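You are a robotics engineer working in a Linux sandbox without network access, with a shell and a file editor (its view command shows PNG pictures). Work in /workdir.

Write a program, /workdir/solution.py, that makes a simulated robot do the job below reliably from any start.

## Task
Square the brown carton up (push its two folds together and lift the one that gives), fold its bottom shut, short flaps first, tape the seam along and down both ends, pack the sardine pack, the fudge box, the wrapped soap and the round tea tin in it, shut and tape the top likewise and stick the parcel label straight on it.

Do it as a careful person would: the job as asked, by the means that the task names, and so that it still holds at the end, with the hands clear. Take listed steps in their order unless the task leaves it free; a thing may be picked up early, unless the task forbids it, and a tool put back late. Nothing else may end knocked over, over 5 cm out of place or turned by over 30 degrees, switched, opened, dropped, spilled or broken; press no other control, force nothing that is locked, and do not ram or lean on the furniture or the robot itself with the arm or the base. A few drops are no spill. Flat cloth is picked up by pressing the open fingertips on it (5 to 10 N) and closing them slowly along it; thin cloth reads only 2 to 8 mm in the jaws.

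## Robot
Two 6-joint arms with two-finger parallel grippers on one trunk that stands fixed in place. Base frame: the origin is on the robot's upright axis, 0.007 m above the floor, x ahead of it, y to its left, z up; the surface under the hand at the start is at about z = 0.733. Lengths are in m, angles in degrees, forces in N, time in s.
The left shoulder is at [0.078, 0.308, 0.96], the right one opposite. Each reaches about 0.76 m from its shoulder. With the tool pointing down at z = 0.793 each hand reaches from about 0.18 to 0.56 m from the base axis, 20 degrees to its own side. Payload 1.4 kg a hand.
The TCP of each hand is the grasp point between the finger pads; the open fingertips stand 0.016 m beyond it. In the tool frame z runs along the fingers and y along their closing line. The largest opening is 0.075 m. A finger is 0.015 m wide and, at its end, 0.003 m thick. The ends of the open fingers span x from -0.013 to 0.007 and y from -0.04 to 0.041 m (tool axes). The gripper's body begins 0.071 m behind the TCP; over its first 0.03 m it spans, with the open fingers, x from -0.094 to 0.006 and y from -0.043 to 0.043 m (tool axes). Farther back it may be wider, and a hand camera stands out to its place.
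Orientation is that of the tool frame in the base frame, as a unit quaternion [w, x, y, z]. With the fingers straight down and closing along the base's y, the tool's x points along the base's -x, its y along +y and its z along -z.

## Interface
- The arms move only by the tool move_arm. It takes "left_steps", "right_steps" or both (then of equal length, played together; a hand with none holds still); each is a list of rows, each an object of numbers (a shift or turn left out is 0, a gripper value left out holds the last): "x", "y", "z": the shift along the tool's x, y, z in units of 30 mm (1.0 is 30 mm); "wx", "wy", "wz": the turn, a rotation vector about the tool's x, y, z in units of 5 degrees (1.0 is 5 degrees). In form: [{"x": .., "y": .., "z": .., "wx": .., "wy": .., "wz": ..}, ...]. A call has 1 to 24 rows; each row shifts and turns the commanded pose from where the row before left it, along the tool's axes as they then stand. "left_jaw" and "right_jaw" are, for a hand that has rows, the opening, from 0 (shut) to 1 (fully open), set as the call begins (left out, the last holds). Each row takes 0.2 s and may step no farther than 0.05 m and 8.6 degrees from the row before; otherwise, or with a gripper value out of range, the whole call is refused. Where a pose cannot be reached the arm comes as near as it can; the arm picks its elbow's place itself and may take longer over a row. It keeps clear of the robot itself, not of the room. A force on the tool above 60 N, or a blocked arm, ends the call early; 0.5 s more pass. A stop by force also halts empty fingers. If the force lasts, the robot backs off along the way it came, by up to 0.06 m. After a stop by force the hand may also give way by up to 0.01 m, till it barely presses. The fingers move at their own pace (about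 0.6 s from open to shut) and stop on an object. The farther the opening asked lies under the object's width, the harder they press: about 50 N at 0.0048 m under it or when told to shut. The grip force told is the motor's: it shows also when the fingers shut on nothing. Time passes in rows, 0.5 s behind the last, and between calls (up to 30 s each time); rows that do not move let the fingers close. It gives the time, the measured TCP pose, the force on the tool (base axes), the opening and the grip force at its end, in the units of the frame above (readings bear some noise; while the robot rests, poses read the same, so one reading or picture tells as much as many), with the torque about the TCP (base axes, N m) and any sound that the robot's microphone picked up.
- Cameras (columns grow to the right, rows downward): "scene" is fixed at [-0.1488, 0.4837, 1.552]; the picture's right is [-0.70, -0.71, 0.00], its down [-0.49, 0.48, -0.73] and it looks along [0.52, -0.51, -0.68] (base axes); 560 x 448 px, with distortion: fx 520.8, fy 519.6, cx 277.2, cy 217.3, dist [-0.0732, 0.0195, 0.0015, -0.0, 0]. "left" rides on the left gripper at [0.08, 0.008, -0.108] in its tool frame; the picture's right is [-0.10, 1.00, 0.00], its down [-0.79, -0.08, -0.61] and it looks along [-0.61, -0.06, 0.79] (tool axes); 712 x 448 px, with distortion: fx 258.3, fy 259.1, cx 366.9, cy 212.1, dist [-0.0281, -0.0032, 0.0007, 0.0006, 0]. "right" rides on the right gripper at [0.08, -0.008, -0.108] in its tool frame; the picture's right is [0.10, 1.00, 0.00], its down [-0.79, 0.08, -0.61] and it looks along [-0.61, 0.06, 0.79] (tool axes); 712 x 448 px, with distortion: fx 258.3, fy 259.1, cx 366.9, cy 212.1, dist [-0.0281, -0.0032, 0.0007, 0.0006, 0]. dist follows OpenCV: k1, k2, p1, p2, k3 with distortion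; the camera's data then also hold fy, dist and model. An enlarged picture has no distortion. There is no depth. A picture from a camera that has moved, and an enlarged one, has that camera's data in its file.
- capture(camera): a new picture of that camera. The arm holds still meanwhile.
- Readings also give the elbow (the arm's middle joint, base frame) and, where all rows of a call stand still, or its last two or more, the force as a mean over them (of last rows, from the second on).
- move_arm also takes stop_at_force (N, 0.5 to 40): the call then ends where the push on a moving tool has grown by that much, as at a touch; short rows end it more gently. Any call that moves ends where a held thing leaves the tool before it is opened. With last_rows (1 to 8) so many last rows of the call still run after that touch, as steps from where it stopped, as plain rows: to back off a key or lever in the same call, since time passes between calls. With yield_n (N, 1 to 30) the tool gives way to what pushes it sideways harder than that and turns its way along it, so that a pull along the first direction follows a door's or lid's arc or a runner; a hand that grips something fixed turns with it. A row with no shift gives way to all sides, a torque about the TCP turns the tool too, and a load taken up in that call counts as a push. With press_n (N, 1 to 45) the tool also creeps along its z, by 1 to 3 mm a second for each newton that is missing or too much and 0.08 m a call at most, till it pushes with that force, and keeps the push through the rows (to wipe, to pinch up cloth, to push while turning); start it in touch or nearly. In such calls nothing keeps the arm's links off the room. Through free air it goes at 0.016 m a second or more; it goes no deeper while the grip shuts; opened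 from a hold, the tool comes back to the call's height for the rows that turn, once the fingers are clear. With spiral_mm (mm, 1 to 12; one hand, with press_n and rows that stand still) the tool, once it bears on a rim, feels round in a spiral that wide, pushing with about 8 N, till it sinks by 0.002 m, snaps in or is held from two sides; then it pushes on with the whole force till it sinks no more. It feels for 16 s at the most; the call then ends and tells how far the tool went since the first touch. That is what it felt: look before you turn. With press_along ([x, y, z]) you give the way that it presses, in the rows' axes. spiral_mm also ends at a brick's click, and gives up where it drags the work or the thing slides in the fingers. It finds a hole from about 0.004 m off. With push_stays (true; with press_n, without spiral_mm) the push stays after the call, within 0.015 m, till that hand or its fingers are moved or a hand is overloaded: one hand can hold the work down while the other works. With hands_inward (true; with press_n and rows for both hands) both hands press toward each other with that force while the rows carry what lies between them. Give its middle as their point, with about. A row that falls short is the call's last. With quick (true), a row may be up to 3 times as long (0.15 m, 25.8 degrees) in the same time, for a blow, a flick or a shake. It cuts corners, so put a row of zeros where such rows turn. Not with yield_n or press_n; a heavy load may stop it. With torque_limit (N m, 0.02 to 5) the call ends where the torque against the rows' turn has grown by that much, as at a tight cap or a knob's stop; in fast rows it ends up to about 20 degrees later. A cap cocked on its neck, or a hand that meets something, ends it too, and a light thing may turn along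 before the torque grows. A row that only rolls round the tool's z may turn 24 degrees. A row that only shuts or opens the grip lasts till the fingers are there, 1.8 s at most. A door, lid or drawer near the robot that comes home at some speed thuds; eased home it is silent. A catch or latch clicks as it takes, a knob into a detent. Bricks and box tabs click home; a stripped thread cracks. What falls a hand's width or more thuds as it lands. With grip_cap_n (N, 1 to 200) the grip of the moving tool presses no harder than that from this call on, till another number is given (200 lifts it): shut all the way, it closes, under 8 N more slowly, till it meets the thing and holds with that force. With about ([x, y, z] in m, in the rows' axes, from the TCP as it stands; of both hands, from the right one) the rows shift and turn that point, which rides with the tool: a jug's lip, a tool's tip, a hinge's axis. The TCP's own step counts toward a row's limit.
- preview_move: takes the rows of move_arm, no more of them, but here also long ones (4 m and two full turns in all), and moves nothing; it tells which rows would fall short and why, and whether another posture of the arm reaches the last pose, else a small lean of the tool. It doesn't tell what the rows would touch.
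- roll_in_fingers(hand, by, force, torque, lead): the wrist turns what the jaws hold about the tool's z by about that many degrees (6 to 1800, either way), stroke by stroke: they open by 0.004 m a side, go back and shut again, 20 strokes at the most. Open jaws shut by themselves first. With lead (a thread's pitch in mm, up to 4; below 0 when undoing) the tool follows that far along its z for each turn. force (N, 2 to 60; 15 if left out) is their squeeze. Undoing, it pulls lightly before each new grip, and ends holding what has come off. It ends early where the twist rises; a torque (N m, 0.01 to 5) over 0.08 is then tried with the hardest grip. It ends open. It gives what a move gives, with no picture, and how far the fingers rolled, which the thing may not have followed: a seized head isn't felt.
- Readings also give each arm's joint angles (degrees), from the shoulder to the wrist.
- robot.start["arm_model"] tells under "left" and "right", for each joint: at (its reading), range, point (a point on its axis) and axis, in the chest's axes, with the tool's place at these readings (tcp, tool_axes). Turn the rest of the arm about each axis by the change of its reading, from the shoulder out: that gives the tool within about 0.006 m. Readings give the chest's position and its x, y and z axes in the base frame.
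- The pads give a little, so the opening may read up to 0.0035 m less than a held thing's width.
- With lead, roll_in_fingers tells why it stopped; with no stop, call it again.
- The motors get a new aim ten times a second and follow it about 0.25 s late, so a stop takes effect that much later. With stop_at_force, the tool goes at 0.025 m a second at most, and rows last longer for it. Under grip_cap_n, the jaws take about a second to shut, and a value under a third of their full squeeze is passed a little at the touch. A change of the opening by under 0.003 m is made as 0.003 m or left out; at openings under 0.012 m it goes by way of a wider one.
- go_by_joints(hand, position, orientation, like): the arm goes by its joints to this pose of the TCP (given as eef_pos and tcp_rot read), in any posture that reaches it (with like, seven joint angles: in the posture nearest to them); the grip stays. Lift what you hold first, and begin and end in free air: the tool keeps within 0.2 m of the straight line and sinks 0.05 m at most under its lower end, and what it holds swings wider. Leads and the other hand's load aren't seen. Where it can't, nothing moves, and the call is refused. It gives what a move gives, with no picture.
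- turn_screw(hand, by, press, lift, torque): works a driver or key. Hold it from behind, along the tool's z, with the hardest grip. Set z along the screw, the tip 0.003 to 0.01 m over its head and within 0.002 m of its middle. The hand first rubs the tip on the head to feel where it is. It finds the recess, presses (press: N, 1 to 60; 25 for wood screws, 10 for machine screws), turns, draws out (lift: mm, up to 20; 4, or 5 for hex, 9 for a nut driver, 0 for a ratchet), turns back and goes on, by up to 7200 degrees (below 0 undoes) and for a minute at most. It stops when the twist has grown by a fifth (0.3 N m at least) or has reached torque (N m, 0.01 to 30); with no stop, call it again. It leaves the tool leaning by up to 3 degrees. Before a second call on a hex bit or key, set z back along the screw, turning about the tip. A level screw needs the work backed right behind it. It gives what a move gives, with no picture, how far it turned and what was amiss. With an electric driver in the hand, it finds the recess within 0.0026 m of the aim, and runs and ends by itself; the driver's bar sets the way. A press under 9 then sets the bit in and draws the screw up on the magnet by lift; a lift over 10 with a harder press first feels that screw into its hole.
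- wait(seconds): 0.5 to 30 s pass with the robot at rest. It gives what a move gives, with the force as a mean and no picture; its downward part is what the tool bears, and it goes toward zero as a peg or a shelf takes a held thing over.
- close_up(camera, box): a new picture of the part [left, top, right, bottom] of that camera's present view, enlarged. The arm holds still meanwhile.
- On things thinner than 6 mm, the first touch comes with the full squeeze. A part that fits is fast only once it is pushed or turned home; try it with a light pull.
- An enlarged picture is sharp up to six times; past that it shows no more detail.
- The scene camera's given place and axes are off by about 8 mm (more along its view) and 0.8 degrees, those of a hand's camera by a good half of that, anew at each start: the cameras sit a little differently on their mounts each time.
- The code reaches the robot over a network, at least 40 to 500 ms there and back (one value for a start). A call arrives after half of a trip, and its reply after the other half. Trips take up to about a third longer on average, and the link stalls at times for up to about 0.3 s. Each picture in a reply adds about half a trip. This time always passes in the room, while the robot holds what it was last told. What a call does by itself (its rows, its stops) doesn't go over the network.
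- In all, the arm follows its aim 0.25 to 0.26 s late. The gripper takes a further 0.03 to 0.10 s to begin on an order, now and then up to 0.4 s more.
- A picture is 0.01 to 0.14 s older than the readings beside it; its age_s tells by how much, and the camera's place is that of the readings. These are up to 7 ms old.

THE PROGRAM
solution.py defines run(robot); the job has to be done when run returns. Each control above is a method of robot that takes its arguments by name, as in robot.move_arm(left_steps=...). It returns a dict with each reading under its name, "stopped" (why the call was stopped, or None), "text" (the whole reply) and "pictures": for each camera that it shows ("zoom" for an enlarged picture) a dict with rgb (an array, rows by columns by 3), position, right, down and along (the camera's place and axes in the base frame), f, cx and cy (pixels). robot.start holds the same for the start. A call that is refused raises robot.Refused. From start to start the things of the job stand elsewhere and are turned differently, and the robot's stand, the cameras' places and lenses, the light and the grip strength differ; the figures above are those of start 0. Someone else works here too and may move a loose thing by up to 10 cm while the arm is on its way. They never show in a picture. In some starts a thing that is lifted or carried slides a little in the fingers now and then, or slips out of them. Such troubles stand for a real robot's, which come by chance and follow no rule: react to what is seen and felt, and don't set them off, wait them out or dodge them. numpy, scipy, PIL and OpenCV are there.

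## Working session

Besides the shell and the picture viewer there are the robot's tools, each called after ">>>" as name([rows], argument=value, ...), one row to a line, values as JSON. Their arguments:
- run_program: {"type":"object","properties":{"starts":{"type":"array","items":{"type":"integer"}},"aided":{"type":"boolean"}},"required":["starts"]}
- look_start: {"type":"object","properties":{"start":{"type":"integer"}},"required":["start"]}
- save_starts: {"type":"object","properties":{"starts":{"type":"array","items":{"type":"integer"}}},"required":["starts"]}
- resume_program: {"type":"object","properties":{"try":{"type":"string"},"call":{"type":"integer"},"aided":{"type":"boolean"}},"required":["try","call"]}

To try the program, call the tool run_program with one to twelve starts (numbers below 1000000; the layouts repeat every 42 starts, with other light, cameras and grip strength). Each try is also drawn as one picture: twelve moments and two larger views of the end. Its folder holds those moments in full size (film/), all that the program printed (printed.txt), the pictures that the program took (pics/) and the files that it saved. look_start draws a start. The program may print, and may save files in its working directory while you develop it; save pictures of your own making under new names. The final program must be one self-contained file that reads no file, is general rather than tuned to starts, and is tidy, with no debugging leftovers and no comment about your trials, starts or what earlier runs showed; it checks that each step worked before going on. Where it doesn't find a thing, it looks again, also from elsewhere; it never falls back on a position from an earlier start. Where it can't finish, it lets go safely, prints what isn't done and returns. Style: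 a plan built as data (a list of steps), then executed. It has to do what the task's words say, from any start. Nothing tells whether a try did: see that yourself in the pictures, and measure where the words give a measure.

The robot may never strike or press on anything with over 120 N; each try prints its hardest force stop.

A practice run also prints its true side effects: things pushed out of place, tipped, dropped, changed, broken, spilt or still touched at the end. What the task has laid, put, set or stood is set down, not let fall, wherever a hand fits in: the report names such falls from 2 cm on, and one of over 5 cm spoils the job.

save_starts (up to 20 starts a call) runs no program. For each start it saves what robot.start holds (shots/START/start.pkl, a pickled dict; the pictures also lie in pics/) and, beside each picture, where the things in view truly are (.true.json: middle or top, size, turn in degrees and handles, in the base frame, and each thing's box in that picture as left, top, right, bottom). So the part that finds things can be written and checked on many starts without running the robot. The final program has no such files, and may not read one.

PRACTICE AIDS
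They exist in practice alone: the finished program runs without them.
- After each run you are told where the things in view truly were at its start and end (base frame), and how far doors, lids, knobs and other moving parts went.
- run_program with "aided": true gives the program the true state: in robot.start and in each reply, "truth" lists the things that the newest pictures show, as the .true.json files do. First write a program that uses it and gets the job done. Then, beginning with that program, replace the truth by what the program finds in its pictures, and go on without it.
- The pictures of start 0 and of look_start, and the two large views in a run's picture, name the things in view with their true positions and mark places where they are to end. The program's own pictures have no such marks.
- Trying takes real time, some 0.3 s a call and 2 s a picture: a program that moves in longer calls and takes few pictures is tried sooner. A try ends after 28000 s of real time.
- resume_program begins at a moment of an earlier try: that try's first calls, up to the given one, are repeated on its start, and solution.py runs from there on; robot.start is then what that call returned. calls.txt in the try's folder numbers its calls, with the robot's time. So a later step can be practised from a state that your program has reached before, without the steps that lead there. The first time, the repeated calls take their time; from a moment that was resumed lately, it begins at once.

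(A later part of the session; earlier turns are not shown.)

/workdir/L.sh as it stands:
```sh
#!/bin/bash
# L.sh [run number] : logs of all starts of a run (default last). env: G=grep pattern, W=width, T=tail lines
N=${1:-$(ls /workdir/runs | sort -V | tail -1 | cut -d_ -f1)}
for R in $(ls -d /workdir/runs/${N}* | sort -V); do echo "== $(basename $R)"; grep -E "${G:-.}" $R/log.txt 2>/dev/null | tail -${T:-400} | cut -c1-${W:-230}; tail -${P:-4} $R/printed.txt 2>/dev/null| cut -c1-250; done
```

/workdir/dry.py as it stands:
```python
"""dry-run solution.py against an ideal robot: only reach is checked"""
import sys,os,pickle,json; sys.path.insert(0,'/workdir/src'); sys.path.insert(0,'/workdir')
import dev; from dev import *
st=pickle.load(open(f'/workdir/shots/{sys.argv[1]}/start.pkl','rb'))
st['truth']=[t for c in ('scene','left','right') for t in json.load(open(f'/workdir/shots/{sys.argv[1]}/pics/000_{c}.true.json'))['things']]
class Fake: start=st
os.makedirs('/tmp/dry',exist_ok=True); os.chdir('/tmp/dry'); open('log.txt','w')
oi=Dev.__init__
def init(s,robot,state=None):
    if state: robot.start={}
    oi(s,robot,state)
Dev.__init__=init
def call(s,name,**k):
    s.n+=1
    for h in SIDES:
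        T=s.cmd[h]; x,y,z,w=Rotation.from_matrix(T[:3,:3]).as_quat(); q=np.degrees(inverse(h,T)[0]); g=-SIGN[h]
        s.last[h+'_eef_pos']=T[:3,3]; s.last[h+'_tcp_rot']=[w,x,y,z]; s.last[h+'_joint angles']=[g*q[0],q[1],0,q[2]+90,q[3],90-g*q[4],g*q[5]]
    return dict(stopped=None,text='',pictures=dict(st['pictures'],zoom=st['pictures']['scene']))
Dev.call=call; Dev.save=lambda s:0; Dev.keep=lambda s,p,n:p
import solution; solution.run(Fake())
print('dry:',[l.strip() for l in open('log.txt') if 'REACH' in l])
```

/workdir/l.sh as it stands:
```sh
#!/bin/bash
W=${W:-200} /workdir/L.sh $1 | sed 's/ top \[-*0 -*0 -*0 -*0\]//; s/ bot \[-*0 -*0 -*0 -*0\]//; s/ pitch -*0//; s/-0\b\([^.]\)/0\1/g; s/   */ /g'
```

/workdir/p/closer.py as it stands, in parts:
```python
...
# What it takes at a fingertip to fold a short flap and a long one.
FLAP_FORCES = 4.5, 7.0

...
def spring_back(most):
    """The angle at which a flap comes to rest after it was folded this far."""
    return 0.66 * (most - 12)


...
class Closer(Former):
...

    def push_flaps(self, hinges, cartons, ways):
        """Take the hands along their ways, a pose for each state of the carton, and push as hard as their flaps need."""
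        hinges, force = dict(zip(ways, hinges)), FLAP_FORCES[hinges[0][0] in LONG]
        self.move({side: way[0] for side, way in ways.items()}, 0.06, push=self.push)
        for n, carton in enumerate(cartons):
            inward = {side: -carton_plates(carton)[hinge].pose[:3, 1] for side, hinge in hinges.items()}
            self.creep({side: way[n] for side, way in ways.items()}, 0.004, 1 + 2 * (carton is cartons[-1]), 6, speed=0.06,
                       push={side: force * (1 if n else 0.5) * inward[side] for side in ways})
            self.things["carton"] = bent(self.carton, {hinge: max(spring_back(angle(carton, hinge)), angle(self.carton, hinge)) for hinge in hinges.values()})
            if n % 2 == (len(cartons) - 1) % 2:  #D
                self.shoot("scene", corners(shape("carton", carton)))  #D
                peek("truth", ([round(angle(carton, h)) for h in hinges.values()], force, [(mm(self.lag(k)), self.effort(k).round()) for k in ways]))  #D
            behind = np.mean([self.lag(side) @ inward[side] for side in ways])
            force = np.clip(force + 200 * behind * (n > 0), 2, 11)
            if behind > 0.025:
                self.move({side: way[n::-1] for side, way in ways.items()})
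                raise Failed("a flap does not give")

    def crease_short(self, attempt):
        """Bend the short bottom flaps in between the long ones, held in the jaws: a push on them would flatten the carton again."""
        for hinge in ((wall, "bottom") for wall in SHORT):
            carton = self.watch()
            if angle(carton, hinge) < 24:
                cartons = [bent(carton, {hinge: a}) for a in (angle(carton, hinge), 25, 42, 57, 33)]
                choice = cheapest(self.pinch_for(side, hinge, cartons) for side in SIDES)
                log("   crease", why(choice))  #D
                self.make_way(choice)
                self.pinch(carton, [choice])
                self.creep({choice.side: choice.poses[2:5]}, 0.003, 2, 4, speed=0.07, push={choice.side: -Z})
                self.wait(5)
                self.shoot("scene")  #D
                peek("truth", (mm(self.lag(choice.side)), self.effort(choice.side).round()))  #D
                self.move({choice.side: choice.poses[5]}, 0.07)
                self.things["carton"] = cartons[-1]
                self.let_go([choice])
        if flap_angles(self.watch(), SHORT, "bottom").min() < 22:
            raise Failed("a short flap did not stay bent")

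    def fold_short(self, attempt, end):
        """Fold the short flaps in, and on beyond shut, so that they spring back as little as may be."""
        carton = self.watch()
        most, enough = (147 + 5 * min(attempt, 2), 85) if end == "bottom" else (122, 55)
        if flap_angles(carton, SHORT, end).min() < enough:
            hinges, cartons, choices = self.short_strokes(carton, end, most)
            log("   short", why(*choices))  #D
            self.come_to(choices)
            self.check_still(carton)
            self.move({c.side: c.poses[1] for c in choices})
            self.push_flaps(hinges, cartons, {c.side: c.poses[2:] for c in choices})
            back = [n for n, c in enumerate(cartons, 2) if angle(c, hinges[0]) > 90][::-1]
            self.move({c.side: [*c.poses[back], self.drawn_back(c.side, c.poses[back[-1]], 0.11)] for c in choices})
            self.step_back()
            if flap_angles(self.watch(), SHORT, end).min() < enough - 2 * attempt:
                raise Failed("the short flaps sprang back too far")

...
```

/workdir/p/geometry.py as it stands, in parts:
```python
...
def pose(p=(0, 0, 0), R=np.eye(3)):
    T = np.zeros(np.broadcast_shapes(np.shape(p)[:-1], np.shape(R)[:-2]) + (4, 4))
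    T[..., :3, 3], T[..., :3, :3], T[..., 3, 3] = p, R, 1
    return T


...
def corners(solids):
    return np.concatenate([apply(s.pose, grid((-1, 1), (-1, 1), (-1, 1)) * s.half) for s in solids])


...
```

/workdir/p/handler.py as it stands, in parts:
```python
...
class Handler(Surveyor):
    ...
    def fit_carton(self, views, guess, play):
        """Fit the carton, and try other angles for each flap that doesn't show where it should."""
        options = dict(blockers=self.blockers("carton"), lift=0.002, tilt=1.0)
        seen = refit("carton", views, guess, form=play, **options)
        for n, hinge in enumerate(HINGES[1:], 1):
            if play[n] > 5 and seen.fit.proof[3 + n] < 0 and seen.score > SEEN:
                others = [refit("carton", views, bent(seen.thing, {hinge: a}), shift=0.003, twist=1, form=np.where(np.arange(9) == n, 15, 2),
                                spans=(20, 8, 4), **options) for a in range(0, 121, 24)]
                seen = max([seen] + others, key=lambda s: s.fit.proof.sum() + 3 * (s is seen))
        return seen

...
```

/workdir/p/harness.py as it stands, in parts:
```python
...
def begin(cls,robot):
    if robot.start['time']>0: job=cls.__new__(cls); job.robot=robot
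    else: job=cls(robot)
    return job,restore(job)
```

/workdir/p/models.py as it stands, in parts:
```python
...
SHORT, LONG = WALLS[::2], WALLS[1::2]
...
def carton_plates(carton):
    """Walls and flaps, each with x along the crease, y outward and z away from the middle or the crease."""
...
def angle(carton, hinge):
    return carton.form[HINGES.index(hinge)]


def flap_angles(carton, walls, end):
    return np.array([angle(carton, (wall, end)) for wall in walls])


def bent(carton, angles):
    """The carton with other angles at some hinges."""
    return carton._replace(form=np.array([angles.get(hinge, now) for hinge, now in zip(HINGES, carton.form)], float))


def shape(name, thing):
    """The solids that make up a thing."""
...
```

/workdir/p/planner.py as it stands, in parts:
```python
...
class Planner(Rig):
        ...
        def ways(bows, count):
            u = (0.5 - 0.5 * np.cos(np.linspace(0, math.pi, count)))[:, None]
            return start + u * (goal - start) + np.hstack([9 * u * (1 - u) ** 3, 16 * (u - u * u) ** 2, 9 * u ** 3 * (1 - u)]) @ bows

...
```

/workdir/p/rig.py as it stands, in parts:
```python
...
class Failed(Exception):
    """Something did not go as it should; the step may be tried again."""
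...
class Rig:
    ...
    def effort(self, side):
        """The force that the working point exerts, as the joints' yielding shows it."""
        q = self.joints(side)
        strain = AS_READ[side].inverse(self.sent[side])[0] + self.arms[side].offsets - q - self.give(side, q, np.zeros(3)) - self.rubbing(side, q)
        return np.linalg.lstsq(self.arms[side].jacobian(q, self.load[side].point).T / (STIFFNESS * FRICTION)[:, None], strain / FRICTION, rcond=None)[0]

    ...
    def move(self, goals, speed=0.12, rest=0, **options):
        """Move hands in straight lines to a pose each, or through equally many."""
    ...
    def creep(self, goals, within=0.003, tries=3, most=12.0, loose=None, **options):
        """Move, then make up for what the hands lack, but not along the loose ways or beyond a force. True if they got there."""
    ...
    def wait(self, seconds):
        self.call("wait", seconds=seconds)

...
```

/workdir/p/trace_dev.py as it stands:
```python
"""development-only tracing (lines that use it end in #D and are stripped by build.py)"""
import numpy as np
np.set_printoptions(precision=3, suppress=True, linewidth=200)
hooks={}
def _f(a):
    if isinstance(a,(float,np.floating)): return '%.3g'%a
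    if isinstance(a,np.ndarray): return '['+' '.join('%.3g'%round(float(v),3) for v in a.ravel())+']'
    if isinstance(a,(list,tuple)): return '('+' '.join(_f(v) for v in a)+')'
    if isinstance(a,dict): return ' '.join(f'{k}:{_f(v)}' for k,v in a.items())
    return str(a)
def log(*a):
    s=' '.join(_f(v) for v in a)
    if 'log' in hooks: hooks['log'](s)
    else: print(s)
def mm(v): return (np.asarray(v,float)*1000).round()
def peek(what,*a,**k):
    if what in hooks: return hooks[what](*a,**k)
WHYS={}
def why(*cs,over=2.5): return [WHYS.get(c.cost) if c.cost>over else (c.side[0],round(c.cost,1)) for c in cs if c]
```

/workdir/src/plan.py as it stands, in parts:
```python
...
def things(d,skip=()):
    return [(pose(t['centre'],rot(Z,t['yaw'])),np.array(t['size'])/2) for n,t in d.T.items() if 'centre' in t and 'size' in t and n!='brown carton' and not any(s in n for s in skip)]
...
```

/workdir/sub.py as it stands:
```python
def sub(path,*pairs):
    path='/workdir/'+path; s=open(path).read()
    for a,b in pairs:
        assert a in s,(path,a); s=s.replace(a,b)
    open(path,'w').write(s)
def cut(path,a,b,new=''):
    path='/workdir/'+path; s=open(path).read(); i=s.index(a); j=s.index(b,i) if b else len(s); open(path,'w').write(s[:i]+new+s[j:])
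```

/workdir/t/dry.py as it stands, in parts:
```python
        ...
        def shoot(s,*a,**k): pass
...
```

```bash
cd /workdir; sed -n 60,250p p/sight.py
```

```text
                cv2.fillConvexPoly(self.clear, cv2.convexHull(self.project(rim.reshape(-1, 3)).astype(np.int32)), 0)

    def find_grey(self):
        tones = self.tones[::4, ::4].reshape(-1, 3)
        tints, grey = tones[tones[:, 2] > 3.2, :2], np.array([0.03, 0.08])
        for width in (0.12, 0.1, 0.08, 0.07, 0.06, 0.06):
            weight = np.exp(-((tints - grey) ** 2).sum(1) / (2 * width ** 2)) + 1e-12
            grey = weight @ tints / weight.sum()
        return grey

    def share(self, colour):
        """How well each pixel goes with a colour, from 0 to 1."""
        if colour not in self.shares:
            a, b, light = cv2.split(self.tones)
            depth = np.hypot(a, b) + 1e-3
            if colour == "white":
                share = np.clip((light - 0.15) / 0.25, 0, 1) * np.exp(-(depth / 0.2) ** 4)
            elif colour == "dark":
                share = np.clip((-0.25 - light) / 0.3, 0, 1) * np.exp(-(depth / 0.4) ** 4)
            else:
                hue, width, least, most = COLOURS[colour]
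                off = wrap(np.degrees(np.arctan2(b, a)) - hue) / width
                share = np.exp(-off ** 4 - 0.7 * (least / depth) ** 4 - 0.7 * (depth / most) ** 8)
            self.shares[colour] = share.astype(np.float32)
        return self.shares[colour]

    def project(self, points, eye=None):
        local = apply(inv(self.eye if eye is None else eye), points)
        return local[..., :2] / np.maximum(local[..., 2:], 0.01) * self.focal + self.middle

    def rays(self, pixels, eye=None):
        flat = (pixels - self.middle) / self.focal
        return np.c_[flat, np.ones(len(flat))] @ (self.eye if eye is None else eye)[:3, :3].T


def sample(image, pixels):
    """The image's values at a table of pixel places; 0 outside it."""
    return cv2.remap(image, np.clip(pixels, -9, 9999).astype(np.float32), None, cv2.INTER_LINEAR)


def outline(view, eye, solids, blockers, spacing):
    """Points on the solids' edges in sight: place, solid, outward way in the picture, and whether the rest lies behind."""
    found = []
    for n, solid in enumerate(solids):
        normals, ends, beside = PRISMS[solid.sides]
        facing = (normals @ (apply(inv(solid.pose), eye[:3, 3]) / solid.half) > 1)[beside].sum(1)
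        sharp = (facing == 2) & (min(solid.half) > 0.004) & ((solid.sides == 4) | (beside[:, 1] >= solid.sides))
        pick = np.flatnonzero((facing == 1) | sharp)
        a, b = np.swapaxes(apply(solid.pose, ends[pick] * solid.half), 0, 1)
        counts = np.maximum(np.linalg.norm(b - a, axis=1) / spacing + 0.3, solid.sides > 4).astype(int)
        if solid.colour and counts.any():
            edge = np.repeat(np.arange(len(pick)), counts)
            along = np.concatenate([(np.arange(c) + 0.5) / max(c, 1) for c in counts])[:, None]
            found.append(np.c_[a[edge] + along * (b - a)[edge], unit(b - a)[edge], np.full(len(edge), n), sharp[pick][edge]])
    found = np.concatenate(found + [np.zeros((0, 8))])
    points, owner, inner = found[:, :3], found[:, 6].astype(int), found[:, 7] > 0
    pixels = view.project(points, eye)
    way = unit(view.project(points + 1e-3 * found[:, 3:6], eye) - pixels)[:, ::-1] * [1, -1]
    middles = np.array([s.pose[:3, 3] for s in solids])[owner]
    way *= np.sign((way * (pixels - view.project(0.99 * points + 0.01 * middles, eye))).sum(1))[:, None]
    rays = points - eye[:3, 3]
    seen = (apply(inv(eye), points)[:, 2] > 0.05) & (cast(eye[:3, 3], unit(rays), solids + blockers)[0] > np.linalg.norm(rays, axis=1) - 0.0015)
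    if len(points):
        seen &= sample(view.clear, pixels[:, None] + np.array([[-4], [0], [4]]) * way[:, None]).min(1) > 0.9
    points, owner, inner, pixels, way = (a[seen] for a in (points, owner, inner, pixels, way))
    step = way * np.maximum(1.5, view.focal[0] * 0.003 / np.linalg.norm(points - eye[:3, 3], axis=1))[:, None]
    beyond = view.rays(pixels + step, eye)
    depth, normal = cast(eye[:3, 3], beyond, [s for s in solids if s.colour])
    alike = (normal * cast(eye[:3, 3], view.rays(pixels - step, eye), solids)[1]).sum(1) > 0.93
    flush = alike & (np.abs(((eye[:3, 3] + depth[:, None] * beyond - points) * normal).sum(1)) < 0.002)
    return points[~flush], owner[~flush], way[~flush], (inner | (depth < 10))[~flush]


def edges_near(view, pixels, way, inner, colours, span):
    """The four likeliest edges across each point: how many pixels off they lie, and how likely they are."""
    steps = np.arange(-span - 4, span + 5)
    line = pixels[:, None] + steps[:, None] * way[:, None]
    side = (way[:, ::-1] * [1, -1])[:, None]
    gx, gy = (sum(sample(g, line + k * side) for k in (-2.5, 0, 2.5)) / 3 for g in view.slopes)
    across = np.linalg.norm(gx * way[:, None, :1] + gy * way[:, None, 1:], axis=2)
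    along = np.linalg.norm(gx * side[..., :1] + gy * side[..., 1:], axis=2)
    share = np.zeros_like(across)
    for colour in set(colours):
        share[colours == colour] = sample(view.share(colour), line[colours == colour])
    inside, outside = np.maximum(share[:, :-8], share[:, 2:-6]), np.minimum(share[:, 8:], share[:, 6:-2])
    before, at, after = across[:, 3:-5], across[:, 4:-4], across[:, 5:-3]
    crisp = np.maximum(at - 1.5 * along[:, 4:-4] - 0.004, 0)
    weight = crisp / (crisp + 0.012) * ((at > before) & (at >= after)) * sample(view.clear, line[:, 4:-4])
    weight *= np.where(inner[:, None], 0.7 * np.maximum(inside, outside) * (0.5 + 0.5 * np.minimum(inside, outside)),
                       (0.1 + 0.9 * inside) * (1 - 0.6 * outside))
    place = steps[4:-4] + np.clip(0.5 * (after - before) / np.maximum(2 * at - before - after, 1e-6), -0.5, 0.5)
    best = np.argsort(-weight * (1 - 0.3 * np.abs(steps[4:-4]) / span), axis=1)[:, :4]
    return np.take_along_axis(place, best, 1), np.take_along_axis(weight, best, 1)


Fit = namedtuple("Fit", "values spread match count eyes grasp proof")


def fit(views, build, guess, spread, blockers=(), spacing=0.012, spans=(30, 12, 6, 4)):
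    """Set the values of a model, build(values) -> solids, so that its edges lie on those in the views.

    Gives the values, their spread, the share of the edge points that were found, their number,
    the cameras' poses as corrected, for each camera how firmly its picture fixes that pose,
    and for each solid by how much its edges that were found outweigh those that were not."""
    guess, spread, size = np.array(guess, float), np.array(spread, float), len(guess)
    z, chance = np.zeros(size + 6 * len(views)), np.random.default_rng(0)
    own = [slice(size + 6 * k, size + 6 * k + 6) for k in range(len(views))]
    for span in spans:
        values = guess + spread * z[:size]
        solids = build(values)
        shapes = np.array([[s.pose[:3] * [*s.half, 1] for s in model]
                           for model in [solids] + [build(values + 0.01 * step) for step in np.diag(spread)]])
        back = np.linalg.inv(shapes[0, :, :, :3])
        rows = []
        for view, part in zip(views, own):
            eye = view.eye @ nudge(view.doubt @ z[part])
            points, owner, way, inner = outline(view, eye, solids, list(blockers), spacing)
            if len(points):
                pixels, J = view.project(points, eye), np.zeros((len(points), len(z)))
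                local = np.c_[np.einsum("nij,nj->ni", back[owner], points - shapes[0, owner, :, 3]), np.ones(len(points))]
                J[:, :size] = 100 * ((view.project(np.einsum("pnij,nj->pni", shapes[1:, owner], local), eye) - pixels) * way).sum(2).T
                J[:, part] = np.transpose([100 * ((view.project(points, eye @ nudge(0.01 * v)) - pixels) * way).sum(1) for v in view.doubt.T])
                colours = np.array([s.colour or "" for s in solids])[owner]
                grain = np.hypot(0.7, 0.001 * view.focal[0] / apply(inv(eye), points)[:, 2])
                rows.append((J, *edges_near(view, pixels, way, inner, colours, int(span * max(1, np.median(grain)))), grain, inner, owner))
        if not rows:
            return Fit(guess, spread, 0.0, 0, [view.eye for view in views], [np.zeros((6, 6))] * len(views), np.zeros(len(solids)))
        J, place, weight, grain, inner, owner = (np.concatenate(column) for column in zip(*rows))
        J, place = J / grain[:, None], place / grain[:, None]
        tries = 1 if span < 10 else 16
        steps = chance.normal(size=(tries, len(z))) * np.minimum(1, 0.3 * span / (np.abs(J).max(0) + 1e-9))
        steps[:2] = 0
        widest = span * np.resize([0.4, 0.15], tries)[:, None]
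        for level in np.linspace(1, 0, 4 + span // 3):
            width = 1.2 * np.maximum(widest / 1.2, 1) ** level
            miss = place - (steps @ J.T)[..., None]
            belief = weight * np.exp(-0.5 * (miss / width[..., None]) ** 2)
            total = belief.sum(2) + 1e-9
            trust = 0.25 * total / (total + 0.15) / width ** 2
            H = (J.T * trust[:, None]) @ J + np.eye(len(z))
            pull = (trust * (belief * miss).sum(2) / total) @ J - z - steps
            steps = steps + np.linalg.solve(H, pull[..., None])[..., 0]
        hit = (weight * np.exp(-0.5 * ((place - (steps @ J.T)[..., None]) / 2) ** 2)).max(2)
        best = np.argmax(hit.sum(1) - ((z + steps) ** 2).sum(1))
        z = z + steps[best]
    grasp = [np.linalg.inv(v.doubt).T @ (H[best, p, p] - np.eye(6)) @ np.linalg.inv(v.doubt) for v, p in zip(views, own)]
    return Fit(guess + spread * z[:size], spread * np.sqrt(np.diag(np.linalg.inv(H[best]))[:size]),
               hit[best].sum() / (1 - 0.6 * inner).sum(), len(J), [v.eye @ nudge(v.doubt @ z[p]) for v, p in zip(views, own)], grasp,
               np.bincount(owner, hit[best] - 0.35 * (1 - 0.6 * inner), len(solids)))


def likely_places(views, solids, area, yaws, count):
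    """The shifts and turns on the table that best cover the solids' colours; area is (x0, x1, y0, y1)."""
    cell, chance = 0.01, np.random.default_rng(0)
    solids = [solid for solid in solids if solid.colour]
    sizes = np.array([np.prod(np.sort(solid.half)[1:]) ** 0.5 for solid in solids])
    probes = []
    for solid in (solids[n] for n in chance.choice(len(solids), 60, p=sizes / sizes.sum())):
        probes.append((apply(solid.pose, chance.uniform(-0.85, 0.85, 3) * solid.half), solid.colour, 1.0))
        ray = probes[-1][0] + np.outer(np.arange(0, 0.6, 0.004), rot(Z, chance.uniform(0, 360)) @ X)
        probes.append((ray[np.argmax(np.min([distance(ray, s) for s in solids], 0) > 0.025)], solid.colour, -0.7))
    rim = int(np.abs([p[:2] for p, _, _ in probes]).max() * 1.42 / cell) + 2
    xs, ys = (np.arange(low - rim * cell, high + rim * cell, cell) for low, high in (area[:2], area[2:]))
    layers, scores = {}, np.zeros((len(yaws), len(xs) - 2 * rim, len(ys) - 2 * rim), np.float32)
    for point, colour, weight in probes:
        key = colour, round(point[2] / 0.02) * 0.02
        if key not in layers:
            cells = np.stack(np.broadcast_arrays(xs[:, None], ys, key[1]), -1)
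            seen = [(sample(v.clear, pixels), sample(v.share(colour), pixels)) for v in views for pixels in [v.project(cells)]]
            layers[key] = sum(clear * share for clear, share in seen) / (0.5 + sum(clear for clear, _ in seen))
        for score, (i, j) in zip(scores, np.round((rot(Z, yaws) @ point)[:, :2] / cell).astype(int) + rim):
            score += weight * layers[key][i:i + score.shape[0], j:j + score.shape[1]]
    places = []
    for _ in range(count):
        k, i, j = np.unravel_index(scores.argmax(), scores.shape)
        places.append(pose([xs[i + rim], ys[j + rim], 0], rot(Z, yaws[k])))
        scores[np.abs(wrap(yaws - yaws[k])) < 25, max(0, i - 4):i + 5, max(0, j - 4):j + 5] = -99
    return places


def coverage(views, eyes, solids, blockers):
    """How well the solids' faces in sight show their colours, from 0 to 1."""
    total, count = 0.0, 1.0
    for solid in solids:
        points = apply(solid.pose, grid(*[(-0.6, 0, 0.6) if h > 0.004 else [0] for h in solid.half]) * solid.half)
        others = [s for s in solids if s is not solid] + list(blockers)
        for view, eye in zip(views, eyes) if solid.colour else ():
            pixels, rays = view.project(points, eye)[None], points - eye[:3, 3]
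            seen = sample(view.clear, pixels)[0] * (cast(eye[:3, 3], rays, others)[0] >= cast(eye[:3, 3], rays, [solid])[0])
            total, count = total + seen @ sample(view.share(solid.colour), pixels)[0], count + seen.sum()
    return total / count
```

```bash
cd /workdir
python3 - <<'E'
from sub import *
cut('p/closer.py','    def push_flaps(','    def crease_short(','''    def push_flaps(self, hinges, cartons, ways):
        """Take the hands along their ways, a pose for each state of the carton, and push as hard as their flaps need."""
        hinges, force = dict(zip(ways, hinges)), FLAP_FORCES[hinges[0][0] in LONG]
        for n, carton in enumerate(cartons[1:], 1):
            inward = {side: -carton_plates(carton)[hinge].pose[:3, 1] for side, hinge in hinges.items()}
            self.things["carton"] = bent(self.carton, {hinge: max(spring_back(angle(carton, hinge)), angle(self.carton, hinge)) for hinge in hinges.values()})
            for _ in range(4):
                self.creep({side: way[n] for side, way in ways.items()}, 0.005, 2, 6, inward, speed=0.06, push={side: force * inward[side] for side in ways})
                behind = np.mean([self.lag(side) @ inward[side] for side in ways])
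                log("     push", n, force, [(mm(self.lag(k)), self.effort(k).round()) for k in ways])  #D
                force = np.clip(force + 200 * behind, 2, 14)
                if behind < (0.003 if carton is cartons[-1] else 0.008):
                    break
            if n % 2 == (len(cartons) - 1) % 2:  #D
                self.shoot("scene", corners(shape("carton", carton)))  #D
                peek("truth", ([round(angle(carton, h)) for h in hinges.values()]))  #D
            if behind > 0.015:
                self.move({side: way[n::-1] for side, way in ways.items()})
                raise Failed("a flap does not give")

    def meet_flaps(self, carton, hinges, ways):
        """Bring both hands up to their flaps, and then press them lightly towards each other."""
        self.move({side: way[0] for side, way in ways.items()})
        self.creep({side: way[1] for side, way in ways.items()}, 0.003, 2, 4, speed=0.06)
        self.move({side: way[1] for side, way in ways.items()}, rest=1,
                  push={side: -2.2 * carton_plates(carton)[hinge].pose[:3, 1] for side, hinge in zip(ways, hinges)})

''')
sub('p/closer.py',('''            self.move({c.side: c.poses[1] for c in choices})
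            self.push_flaps(hinges, cartons, {c.side: c.poses[2:] for c in choices})
''','''            self.meet_flaps(carton, hinges, {c.side: c.poses[1:] for c in choices})
            self.push_flaps(hinges, cartons, {c.side: c.poses[2:] for c in choices})
            self.wait(30 if end == "top" or getattr(self, "trial", 0) else 3)
'''),('''        if flap_angles(carton, SHORT, end).min() < enough:
''','''        most = getattr(self, "trial", most)  #D
        if flap_angles(carton, SHORT, end).min() < enough:
'''),("FLAP_FORCES = 4.5, 7.0","FLAP_FORCES = 4.0, 5.5"))
sub('p/handler.py',("seen.fit.proof[3 + n] < 0 and","seen.fit.proof[3 + n] < 8 * (hinge[0] in LONG) and"))
E
cp solution.py v/main.py
cat > solution.py <<'E'
import os; os.environ['OPENBLAS_NUM_THREADS']='1'
import sys; sys.path.insert(0,'/workdir/p')
from taper import *
import harness
def run(robot):
    j,i=harness.begin(Taper,robot)
    j.trial=123
    for a in range(2):
        try: j.fold_short(0,'bottom'); break
        except Failed as e: log('FAILED',e)
E
```

```text
(no output)
```

>>> resume_program(try="062_start3", call=243, aided=true)

```text
start 3: the program ran to its end; ended at 528 s after 68 calls; force stops 0; side effects: gift fudge broken; picture: runs/064_start3/film.png
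truly, at the start (base frame, m): brown carton middle [0.308, -0.283, 0.743], turned -82.0 degrees; sardine pack middle [0.36, 0.131, 0.754], turned 136.0 degrees; brown carton inside top [0.264, -0.289, 0.83], turned -82.0 degrees; fudge box middle [0.373, -0.08, 0.759], turned -121.0 degrees; wrapped soap middle [0.287, -0.016, 0.755], turned 72.0 degrees; round tea tin middle [0.508, 0.089, 0.76], turned -80.0 degrees; parcel label middle [0.537, -0.078, 0.816], turned -112.0 degrees; brown carton left bottom flap middle [0.214, -0.26, 0.75], turned to 0.0 degrees (shut 90.0, open 0.0); brown carton front bottom flap middle [0.215, -0.295, 0.743], turned to 0.0 degrees (shut 90.0, open 0.0); brown carton left wall middle [0.303, -0.248, 0.75], turned to 2.0 degrees (shut 90.0, open 0.0); brown carton back bottom flap middle [0.238, -0.464, 0.753], turned to 0.0 degrees (shut 90.0, open 0.0); brown carton left top flap middle [0.392, -0.236, 0.75], turned to 0.0 degrees (shut 90.0, open 0.0); brown carton back wall middle [0.331, -0.451, 0.753], turned to 178.0 degrees (shut 90.0, open 0.0); brown carton front top flap middle [0.401, -0.27, 0.743], turned to 0.0 degrees (shut 90.0, open 0.0); brown carton right bottom flap middle [0.247, -0.498, 0.746], turned to -0.0 degrees (shut 90.0, open 0.0); brown carton right wall middle [0.336, -0.486, 0.746], turned to 2.0 degrees (shut 90.0, open 0.0)
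truly, at the end (base frame, m): brown carton middle [0.309, -0.239, 0.878], turned -61.0 degrees; sardine pack middle [0.36, 0.131, 0.754], turned 136.0 degrees; brown carton inside top [0.384, -0.196, 0.922], turned -61.0 degrees; fudge box middle [0.348, 0.049, 0.759], turned -44.0 degrees; wrapped soap middle [0.277, -0.002, 0.755], turned 135.0 degrees; round tea tin middle [0.508, 0.089, 0.76], turned -80.0 degrees; parcel label middle [0.537, -0.078, 0.816], turned -112.0 degrees; brown carton front bottom flap middle [0.308, -0.239, 0.971], turned to -1.4 degrees (shut 90.0, open 0.0); brown carton right bottom flap middle [0.427, -0.268, 0.936], turned to 74.8 degrees (shut 90.0, open 0.0); brown carton left bottom flap middle [0.346, -0.13, 0.933], turned to 78.7 degrees (shut 90.0, open 0.0); brown carton left wall middle [0.326, -0.093, 0.878], turned to 87.7 degrees (shut 90.0, open 0.0); brown carton back bottom flap middle [0.464, -0.159, 0.971], turned to -1.4 degrees (shut 90.0, open 0.0); brown carton right wall middle [0.446, -0.305, 0.878], turned to 87.7 degrees (shut 90.0, open 0.0); brown carton front top flap middle [0.309, -0.239, 0.784], turned to 0.5 degrees (shut 90.0, open 0.0); brown carton back wall middle [0.463, -0.159, 0.878], turned to 92.3 degrees (shut 90.0, open 0.0); brown carton left top flap middle [0.327, -0.094, 0.788], turned to 1.3 degrees (shut 90.0, open 0.0)
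truly, parts that move: brown carton left bottom flap turns from 90 (shut) to 0 (open) degrees: 0 at the start, -0.8 to 129.8 on the way, 78.7 at the end; brown carton front bottom flap turns from 90 (shut) to 0 (open) degrees: 0 at the start, -2.7 to 0 on the way, -1.4 at the end; brown carton left wall turns from 90 (shut) to 0 (open) degrees: 2 at the start, 2 to 89.7 on the way, 87.7 at the end; brown carton back bottom flap turns from 90 (shut) to 0 (open) degrees: 0 at the start, -2.8 to 0 on the way, -1.4 at the end; brown carton left top flap turns from 90 (shut) to 0 (open) degrees: 0 at the start, 0 to 1.4 on the way, 1.3 at the end; brown carton back wall turns from 90 (shut) to 0 (open) degrees: 178 at the start, 90.3 to 178 on the way, 92.3 at the end; brown carton front top flap turns from 90 (shut) to 0 (open) degrees: 0 at the start, -0.1 to 1 on the way, 0.5 at the end; brown carton right bottom flap turns from 90 (shut) to 0 (open) degrees: -0 at the start, -1.5 to 123.8 on the way, 74.8 at the end
```

```bash
cd /workdir; T=60 ./l.sh
```

```text
== 064_start3
243 begin 05:57:58 (/workdir/runs/062_start3/ck0243.pkl 2.2)
246 seen carton 0.81/0.81 588 [393 -208 133] yaw 119 roll 180 pitch 1 c 86 top [2 0 -1 -1] bot [31 -2 30 2] ERR [2 -1 -3] -0.7 [0 1 0 -1 -1 1 -1 -1 2]
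246 short ((l 0.3) (r 0.5))
252 seen carton 0.86/0.86 435 [391 -209 135] yaw 119 roll 180 c 86 top [2 1 0 0] bot [31 -3 31 2] ERR [0 -2 -1] -0.7 [0 1 0 0 0 1 -1 0 2]
256 push 1 4 (([-1 1 4] [1 -2 -1]) ([0 -3 3] [-2 2 -2]))
257 push 2 3.25 (([2 -3 -1] [1 -3 -3]) ([-2 5 -3] [0 3 -4]))
258 (54 54) TRUE [391 -209 136] yaw 120 roll -180 c 86 top [1 0 0 0] bot [53 -2 48 -2]
260 push 3 4.14 (([1 -3 -3] [1 -3 -5]) ([-2 5 -2] [-1 3 -3]))
262 push 4 4.94 (([0 -3 0] [1 -2 -5]) ([-3 5 -2] [-1 3 -3]))
263 (77 77) TRUE [394 -211 136] yaw 120 roll 180 c 87 top [1 0 0 0] bot [79 -2 78 -2]
265 push 5 5.27 (([0 -5 9] [0 0 -4]) ([-4 3 -2] [0 2 -4]))
267 push 6 4.51 (([2 -4 16] [0 0 -2]) ([2 -3 -2] [0 -1 -2]))
268 (100 100) TRUE [392 -205 136] yaw 120 roll 180 c 88 top [1 0 0 0] bot [119 -2 103 -2]
269 push 7 3.06 (([1 -2 7] [0 0 -2]) ([2 -2 -5] [1 0 -2]))
270 push 8 2.86 (([1 -2 6] [0 1 -2]) ([1 -2 -7] [1 -1 -2]))
271 (123 123) TRUE [392 -205 136] yaw 120 roll 180 c 88 top [1 0 0 0] bot [130 -2 121 -2]
278 seen carton 0.83/0.83 598 [388 -198 134] yaw 120 roll 180 c 88 top [2 1 0 0] bot [93 -2 73 -1] ERR [1 -1 -2] -0.6 [0 0 0 0 0 0 -1 -1 1]
278 FAILED the short flaps sprang back too far
281 seen carton 0.83/0.83 596 [387 -198 134] yaw 120 roll 180 c 88 top [2 1 0 0] bot [94 -2 73 -1] ERR [0 -1 -2] -0.6 [0 0 0 0 0 0 -1 0 1]
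281 short ((l 0.4) (r 0.4))
287 seen carton 0.85/0.85 521 [389 -197 135] yaw 120 roll -180 c 88 top [1 2 0 0] bot [94 -2 72 -2] ERR [2 0 -2] -0.5 [0 0 1 0 0 0 -1 -1 -1]
293 push 1 4 (([5 -9 16] [0 0 -3]) ([5 0 5] [0 0 -2]))
294 push 2 2 (([1 -3 8] [0 0 -1]) ([4 2 0] [1 0 -2]))
295 (101 86) TRUE [383 -196 136] yaw 119 roll 180 c 88 top [1 1 0 0] bot [111 -2 87 -2]
296 push 3 2 (([0 0 5] [0 0 -2]) ([3 2 0] [1 0 -2]))
297 push 4 2 (([-1 0 5] [-1 1 -1]) ([4 2 -1] [1 0 -3]))
298 (108 98) TRUE [384 -196 136] yaw 119 roll 180 c 88 top [1 1 0 0] bot [115 -2 100 -1]
299 push 5 2 (([-1 -1 4] [-1 1 -1]) ([2 2 -3] [1 0 -3]))
300 push 6 2 (([0 -1 3] [0 0 -2]) ([2 2 -3] [1 0 -3]))
301 (116 111) TRUE [386 -195 136] yaw 120 roll 180 c 88 top [1 1 0 0] bot [121 -1 112 -1]
302 push 7 2 (([1 -1 5] [0 0 -2]) ([1 3 -3] [1 0 -3]))
303 push 8 2 (([1 -1 5] [0 1 -2]) ([-2 -1 -3] [1 -1 -2]))
304 (123 123) TRUE [386 -195 136] yaw 120 roll 180 c 88 top [1 1 0 0] bot [129 -1 124 -1]
311 seen carton 0.83/0.83 581 [384 -197 134] yaw 119 roll -180 c 88 top [2 2 0 0] bot [79 -2 75 0] ERR [-1 -1 -2] -0.4 [0 0 1 0 0 0 -1 0 1]
311 FAILED the short flaps sprang back too far
```

```bash
cd /workdir
cat t/d1.py t/dry.py t/D.sh; sed -n 1,200p p/survey.py | head -140
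```

```text
from dry import *
from taper import *
import trace_dev
trace_dev.hooks['log']=lambda s: print(s) if any(k in s for k in sys.argv[2].split(',')) else None
for n in eval(sys.argv[1]):
    print('==',n); j=make(Taper,n); t=time.time()
    try:
        j.lay_handy(0); j.open_up(0); j.square(0); j.crease_short(0); j.fold_short(0,'bottom'); j.fold_long(0,'bottom'); j.tape(0,'bottom'); j.return_gun(0)
    except Failed as e: print('FAILED',e)
    print('%.1f s cpu, sim %d'%(time.time()-t,j.reply['time']))
from common import *
from survey import *
import copy
LAY=pickle.load(open('/workdir/t/lay.pkl','rb')); st=pickle.load(open('/workdir/shots/9/start.pkl','rb'))
def make(cls,n):
    class Fake:
        start=st; Refused=KeyError; t=0
        def move_arm(s,**k):
            s.t+=.7+.2*max([len(b) for a,b in k.items() if 'steps' in a]+[0]); r=dict(j.reply,stopped=None,text='',time=s.t)
            for h in SIDES:
                T=AS_READ[h].forward(j.aim[h]); r[h+'_eef_pos']=T[:3,3]; r[h+'_tcp_rot']=np.roll(Rotation.from_matrix(T[:3,:3]).as_quat(),1)
                if h+'_jaw' in k: r[h+'_grip_width']=max(k[h+'_jaw']*.075,getattr(j,'fake_width',.003))
            return r
        wait=move_arm
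    class Dry(cls):
        def shoot(s,*a,**k): pass
        def watch(s,*g,**k):
            if g: s.things['carton']=g[0]
            return s.carton
        def close_look(s,side,name): j.fake_width=2*GOODS[name][1][1] if name in GOODS else .022; return True
        def review(s): pass
        def check_held(s,side): pass
        def pinch(s,*a): j.fake_width=.003; cls.pinch(s,*a)
    j=Dry(Fake()); j.table,j.things=copy.deepcopy(LAY[n]); j.home=dict(j.things)
    feet=corners([s for s in j.solids() if s.colour]); j.free=cv2.convexHull(feet[feet[:,2]<j.table+.02,:2].astype(np.float32))[:,0].astype(float)
    j.step_back(); return j
#!/bin/bash
# D.sh script keywords : dry run on all layouts
export OPENBLAS_NUM_THREADS=1; cd /workdir/t
python3 $1 "${3:-(0,1,2,3,5,6,7)}" $2 > /tmp/a 2>&1 & python3 $1 "${4:-(8,9,10,11,16,18)}" $2 > /tmp/b 2>&1; wait; cat /tmp/a /tmp/b | paste -sd'|' | sed 's/==/\n/g; s/  */ /g'
from planner import *

# ---------------------------------------------------------------- finding the things

BENCH = (0.12, 0.92, -0.95, 0.6)
SEEN = 0.3


class Surveyor(Planner):
    """Finds the things, and uses the flat carton to true up the arms and the cameras."""

    def __init__(self, robot):
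        super().__init__(robot)
        self.home, self.free = {}, None

    def blockers(self, *but):
        return TRUNK[:1] + self.solids(*but)

    def look(self, cameras=CAMERAS, around=None):
        return [self.view(self.shoot(camera, around)) for camera in cameras]

    def calibration_poses(self, side, middle, count):
        """Postures that see the flat carton and between them tell most about the arm's trim."""
        poses = viewpoints(side, middle, (0.3, 0.38, 0.46), (40, 52, 64, 78))
        Q, margin = self.arms[side].inverse(poses)
        Q = Q[(margin > 10) & (np.abs(Q[:, 4]) < 1.2) & (poses[:, 2, 3] > self.table + 0.16) & (poses[:, 0, 3] > 0.15)]
        Q = Q[self.cramp(side, Q, Stage(None, OPEN, self.solids(), other=self.joints(OTHER[side])), 0.05).max(-1) == 0]
        Q = Q[::len(Q) // 150 + 1]
        effects = np.array([trim_effect(Shot(side, None, {side: q}, None), self.trim) / np.repeat([0.002, 0.006], 3)[:, None] for q in Q])
        known, chosen = np.diag(TRIM_SPREAD ** -2), []
        for _ in range(count if len(Q) else 0):
            options = known + np.swapaxes(effects, 1, 2) @ effects
            n = np.argmax(np.linalg.slogdet(options)[1])
            known, effects[n] = options[n], 0
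            chosen.append(Q[n])
        return chosen

    def solve_trim(self, shots):
        """Set the trim, the flat carton's pose and the table's height so that the shots agree. Gives the share that do."""
        carton, first_table = self.things["carton"], self.table
        for spans in ((45, 20, 12, 6, 4), (12, 6, 4)):
            solids, measures = shape("carton", carton), []
            for shot in shots:
                view = self.view(shot)
                view.doubt = np.linalg.cholesky(view.doubt @ view.doubt.T + np.diag(np.repeat([0.008, 0.02], 3) ** 2))
                result = fit([view], lambda _: solids, [0], [1], self.blockers("carton"), spans=spans)
                peek("fit", "carton", [view], result.eyes, solids, result.match) if len(spans) == 3 else None  #D
                if result.match > 0.55 and result.count > 50:
                    firmness = result.grasp[0] + np.linalg.inv(view.doubt @ view.doubt.T)
                    measures.append((shot, inv(carton.pose) @ result.eyes[0], np.linalg.inv(firmness) + np.diag(np.repeat([0.001, 0.003], 3) ** 2)))
            if len(measures) < len(shots) / 2:
                return 0.0
            scales = [np.linalg.inv(np.linalg.cholesky(doubt)) for _, _, doubt in measures]

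            def placed(v):
                return pose(carton.pose[:3, 3] + v[-4:-1], rot(Z, v[-1]) @ carton.pose[:3, :3])

            def misses(v):
                rows = np.array([S @ offset(trimmed_eye(shot, v), placed(v) @ eye) for S, (shot, eye, _) in zip(scales, measures)])
                return np.r_[v[:-4] / TRIM_SPREAD, (rows / (1 + (rows ** 2).sum(1, keepdims=True) / 12) ** 0.35).ravel()]

            solution = least_squares(misses, np.r_[self.trim, np.zeros(4)], x_scale=np.r_[TRIM_SPREAD, 0.01, 0.01, 0.01, 1], ftol=1e-3)
            self.set_trim(solution.x[:-4], np.linalg.inv(solution.jac[:, :-4].T @ solution.jac[:, :-4]))
            self.table += solution.x[-2]
            self.things["carton"] = carton = carton._replace(pose=placed(solution.x))
        self.things["leaflet"] = Thing(pose((self.table - first_table) * Z) @ self.things["leaflet"].pose)
        log("trim", mm(self.trim), "table", mm(self.table), "chi", (solution.fun[len(TRIM_SPREAD):].reshape(-1, 6) ** 2).sum(1).round(), len(shots))  #D
        return ((solution.fun[len(TRIM_SPREAD):].reshape(-1, 6) ** 2).sum(1) < 12).sum() / len(shots)

    def overview(self, attempt):
        """Raise both hands, look over the bench, and give the three shots."""
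        target = np.array([0.45, (-0.2, -0.35, -0.05)[attempt % 3], self.table])
        for side in SIDES:
            self.lookout(side, target, 0.55, 0.25 - 0.1 * (attempt % 2))
        shots = [self.shoot(camera) for camera in CAMERAS]
        for shot in shots:
            self.greys[shot.camera].append(View(shot.picture, pose(), None).grey)
        return shots

    def calibrate(self, attempt):
        self.set_trim(0 * TRIM_SPREAD, np.diag(TRIM_SPREAD ** 2))
        self.restart()
        self.things = {}
        shots = self.overview(attempt)
        views = [self.view(shot) for shot in shots]
        seen = search("carton", views, stances("carton", self.table), BENCH, self.blockers(), lift=0.008)
        peek("seen", self, "carton", views, seen)  #D
        level, B = stances("carton", self.table)[0], seen.thing.pose
        carton = level._replace(pose=pose(B[:3, 3], rot(Z, heading(B[:3, 0])) @ level.pose[:3, :3]))
        around = corners(shape("carton", carton))
        stand = search_leaflet(views, around[:, 2].min(), around.mean(0), self.blockers())
        peek("seen", self, "leaflet", views, stand)  #D
        if min(seen.score, stand.score) < SEEN:
            raise Failed("the flat carton or its leaflet is not in sight")
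        self.table, self.things = around[:, 2].min(), {"carton": carton, "leaflet": stand.thing}
        shots.append(self.shoot("scene", around))
        for side in SIDES:
            rest = self.arms[side].forward(self.aim[side])
            left = self.calibration_poses(side, around.mean(0), 8)
            while left:
                q = left.pop(int(np.argmin(np.linalg.norm(left - self.aim[side], axis=1))))
                self.go(side, self.arms[side].forward(q))
                shots.append(self.shoot(side))
                self.greys[side].append(View(shots[-1].picture, pose(), None).grey)
            self.go(side, rest)
        shots += [self.shoot("scene", around), self.shoot("left")]
        if self.solve_trim(shots) < 0.75:
            raise Failed("the pictures of the flat carton disagree")
        self.aim = {side: self.aim[side] + self.arms[side].offsets for side in SIDES}
        self.survey([self.view(shot) for shot in shots])

    def survey(self, views):
        """Find all the things, and take the part of the table that they span as the room to work in."""
        self.things["leaflet"] = refit("leaflet", views, self.things["leaflet"], self.blockers("leaflet")).thing
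        for name in ("feeder", "tape gun", *GOODS):
            seen = search(name, views[:3] + views[4::3], stances(name, self.table), BENCH, self.blockers(name))
            seen = refit(name, views, seen.thing, self.blockers(name), spans=(12, 6, 4))
            peek("seen", self, name, views, seen)  #D
            self.things[name] = seen.thing if seen.score > SEEN else self.hunt(name)
        self.home = dict(self.things)
        feet = corners([solid for solid in self.solids() if solid.colour])
        self.free = cv2.convexHull(feet[feet[:, 2] < self.table + 0.02, :2].astype(np.float32))[:, 0].astype(float)

    def hunt(self, name):
        """Look for a thing all over the bench, from one place after another."""
        for y in (0.1, -0.6, -0.25, 0.35):
            side = SIDES[y < 0]
            self.lookout(side, np.array([0.42, y, self.table]), 0.4, -1)
            views = self.look((side, "scene"))
            seen = search(name, views, stances(name, self.table), BENCH, self.blockers(name))
            peek("seen", self, name, views, seen)  #D
            if seen.score > SEEN:
                return seen.thing
        raise Failed(f"the {name} is nowhere in sight")
```

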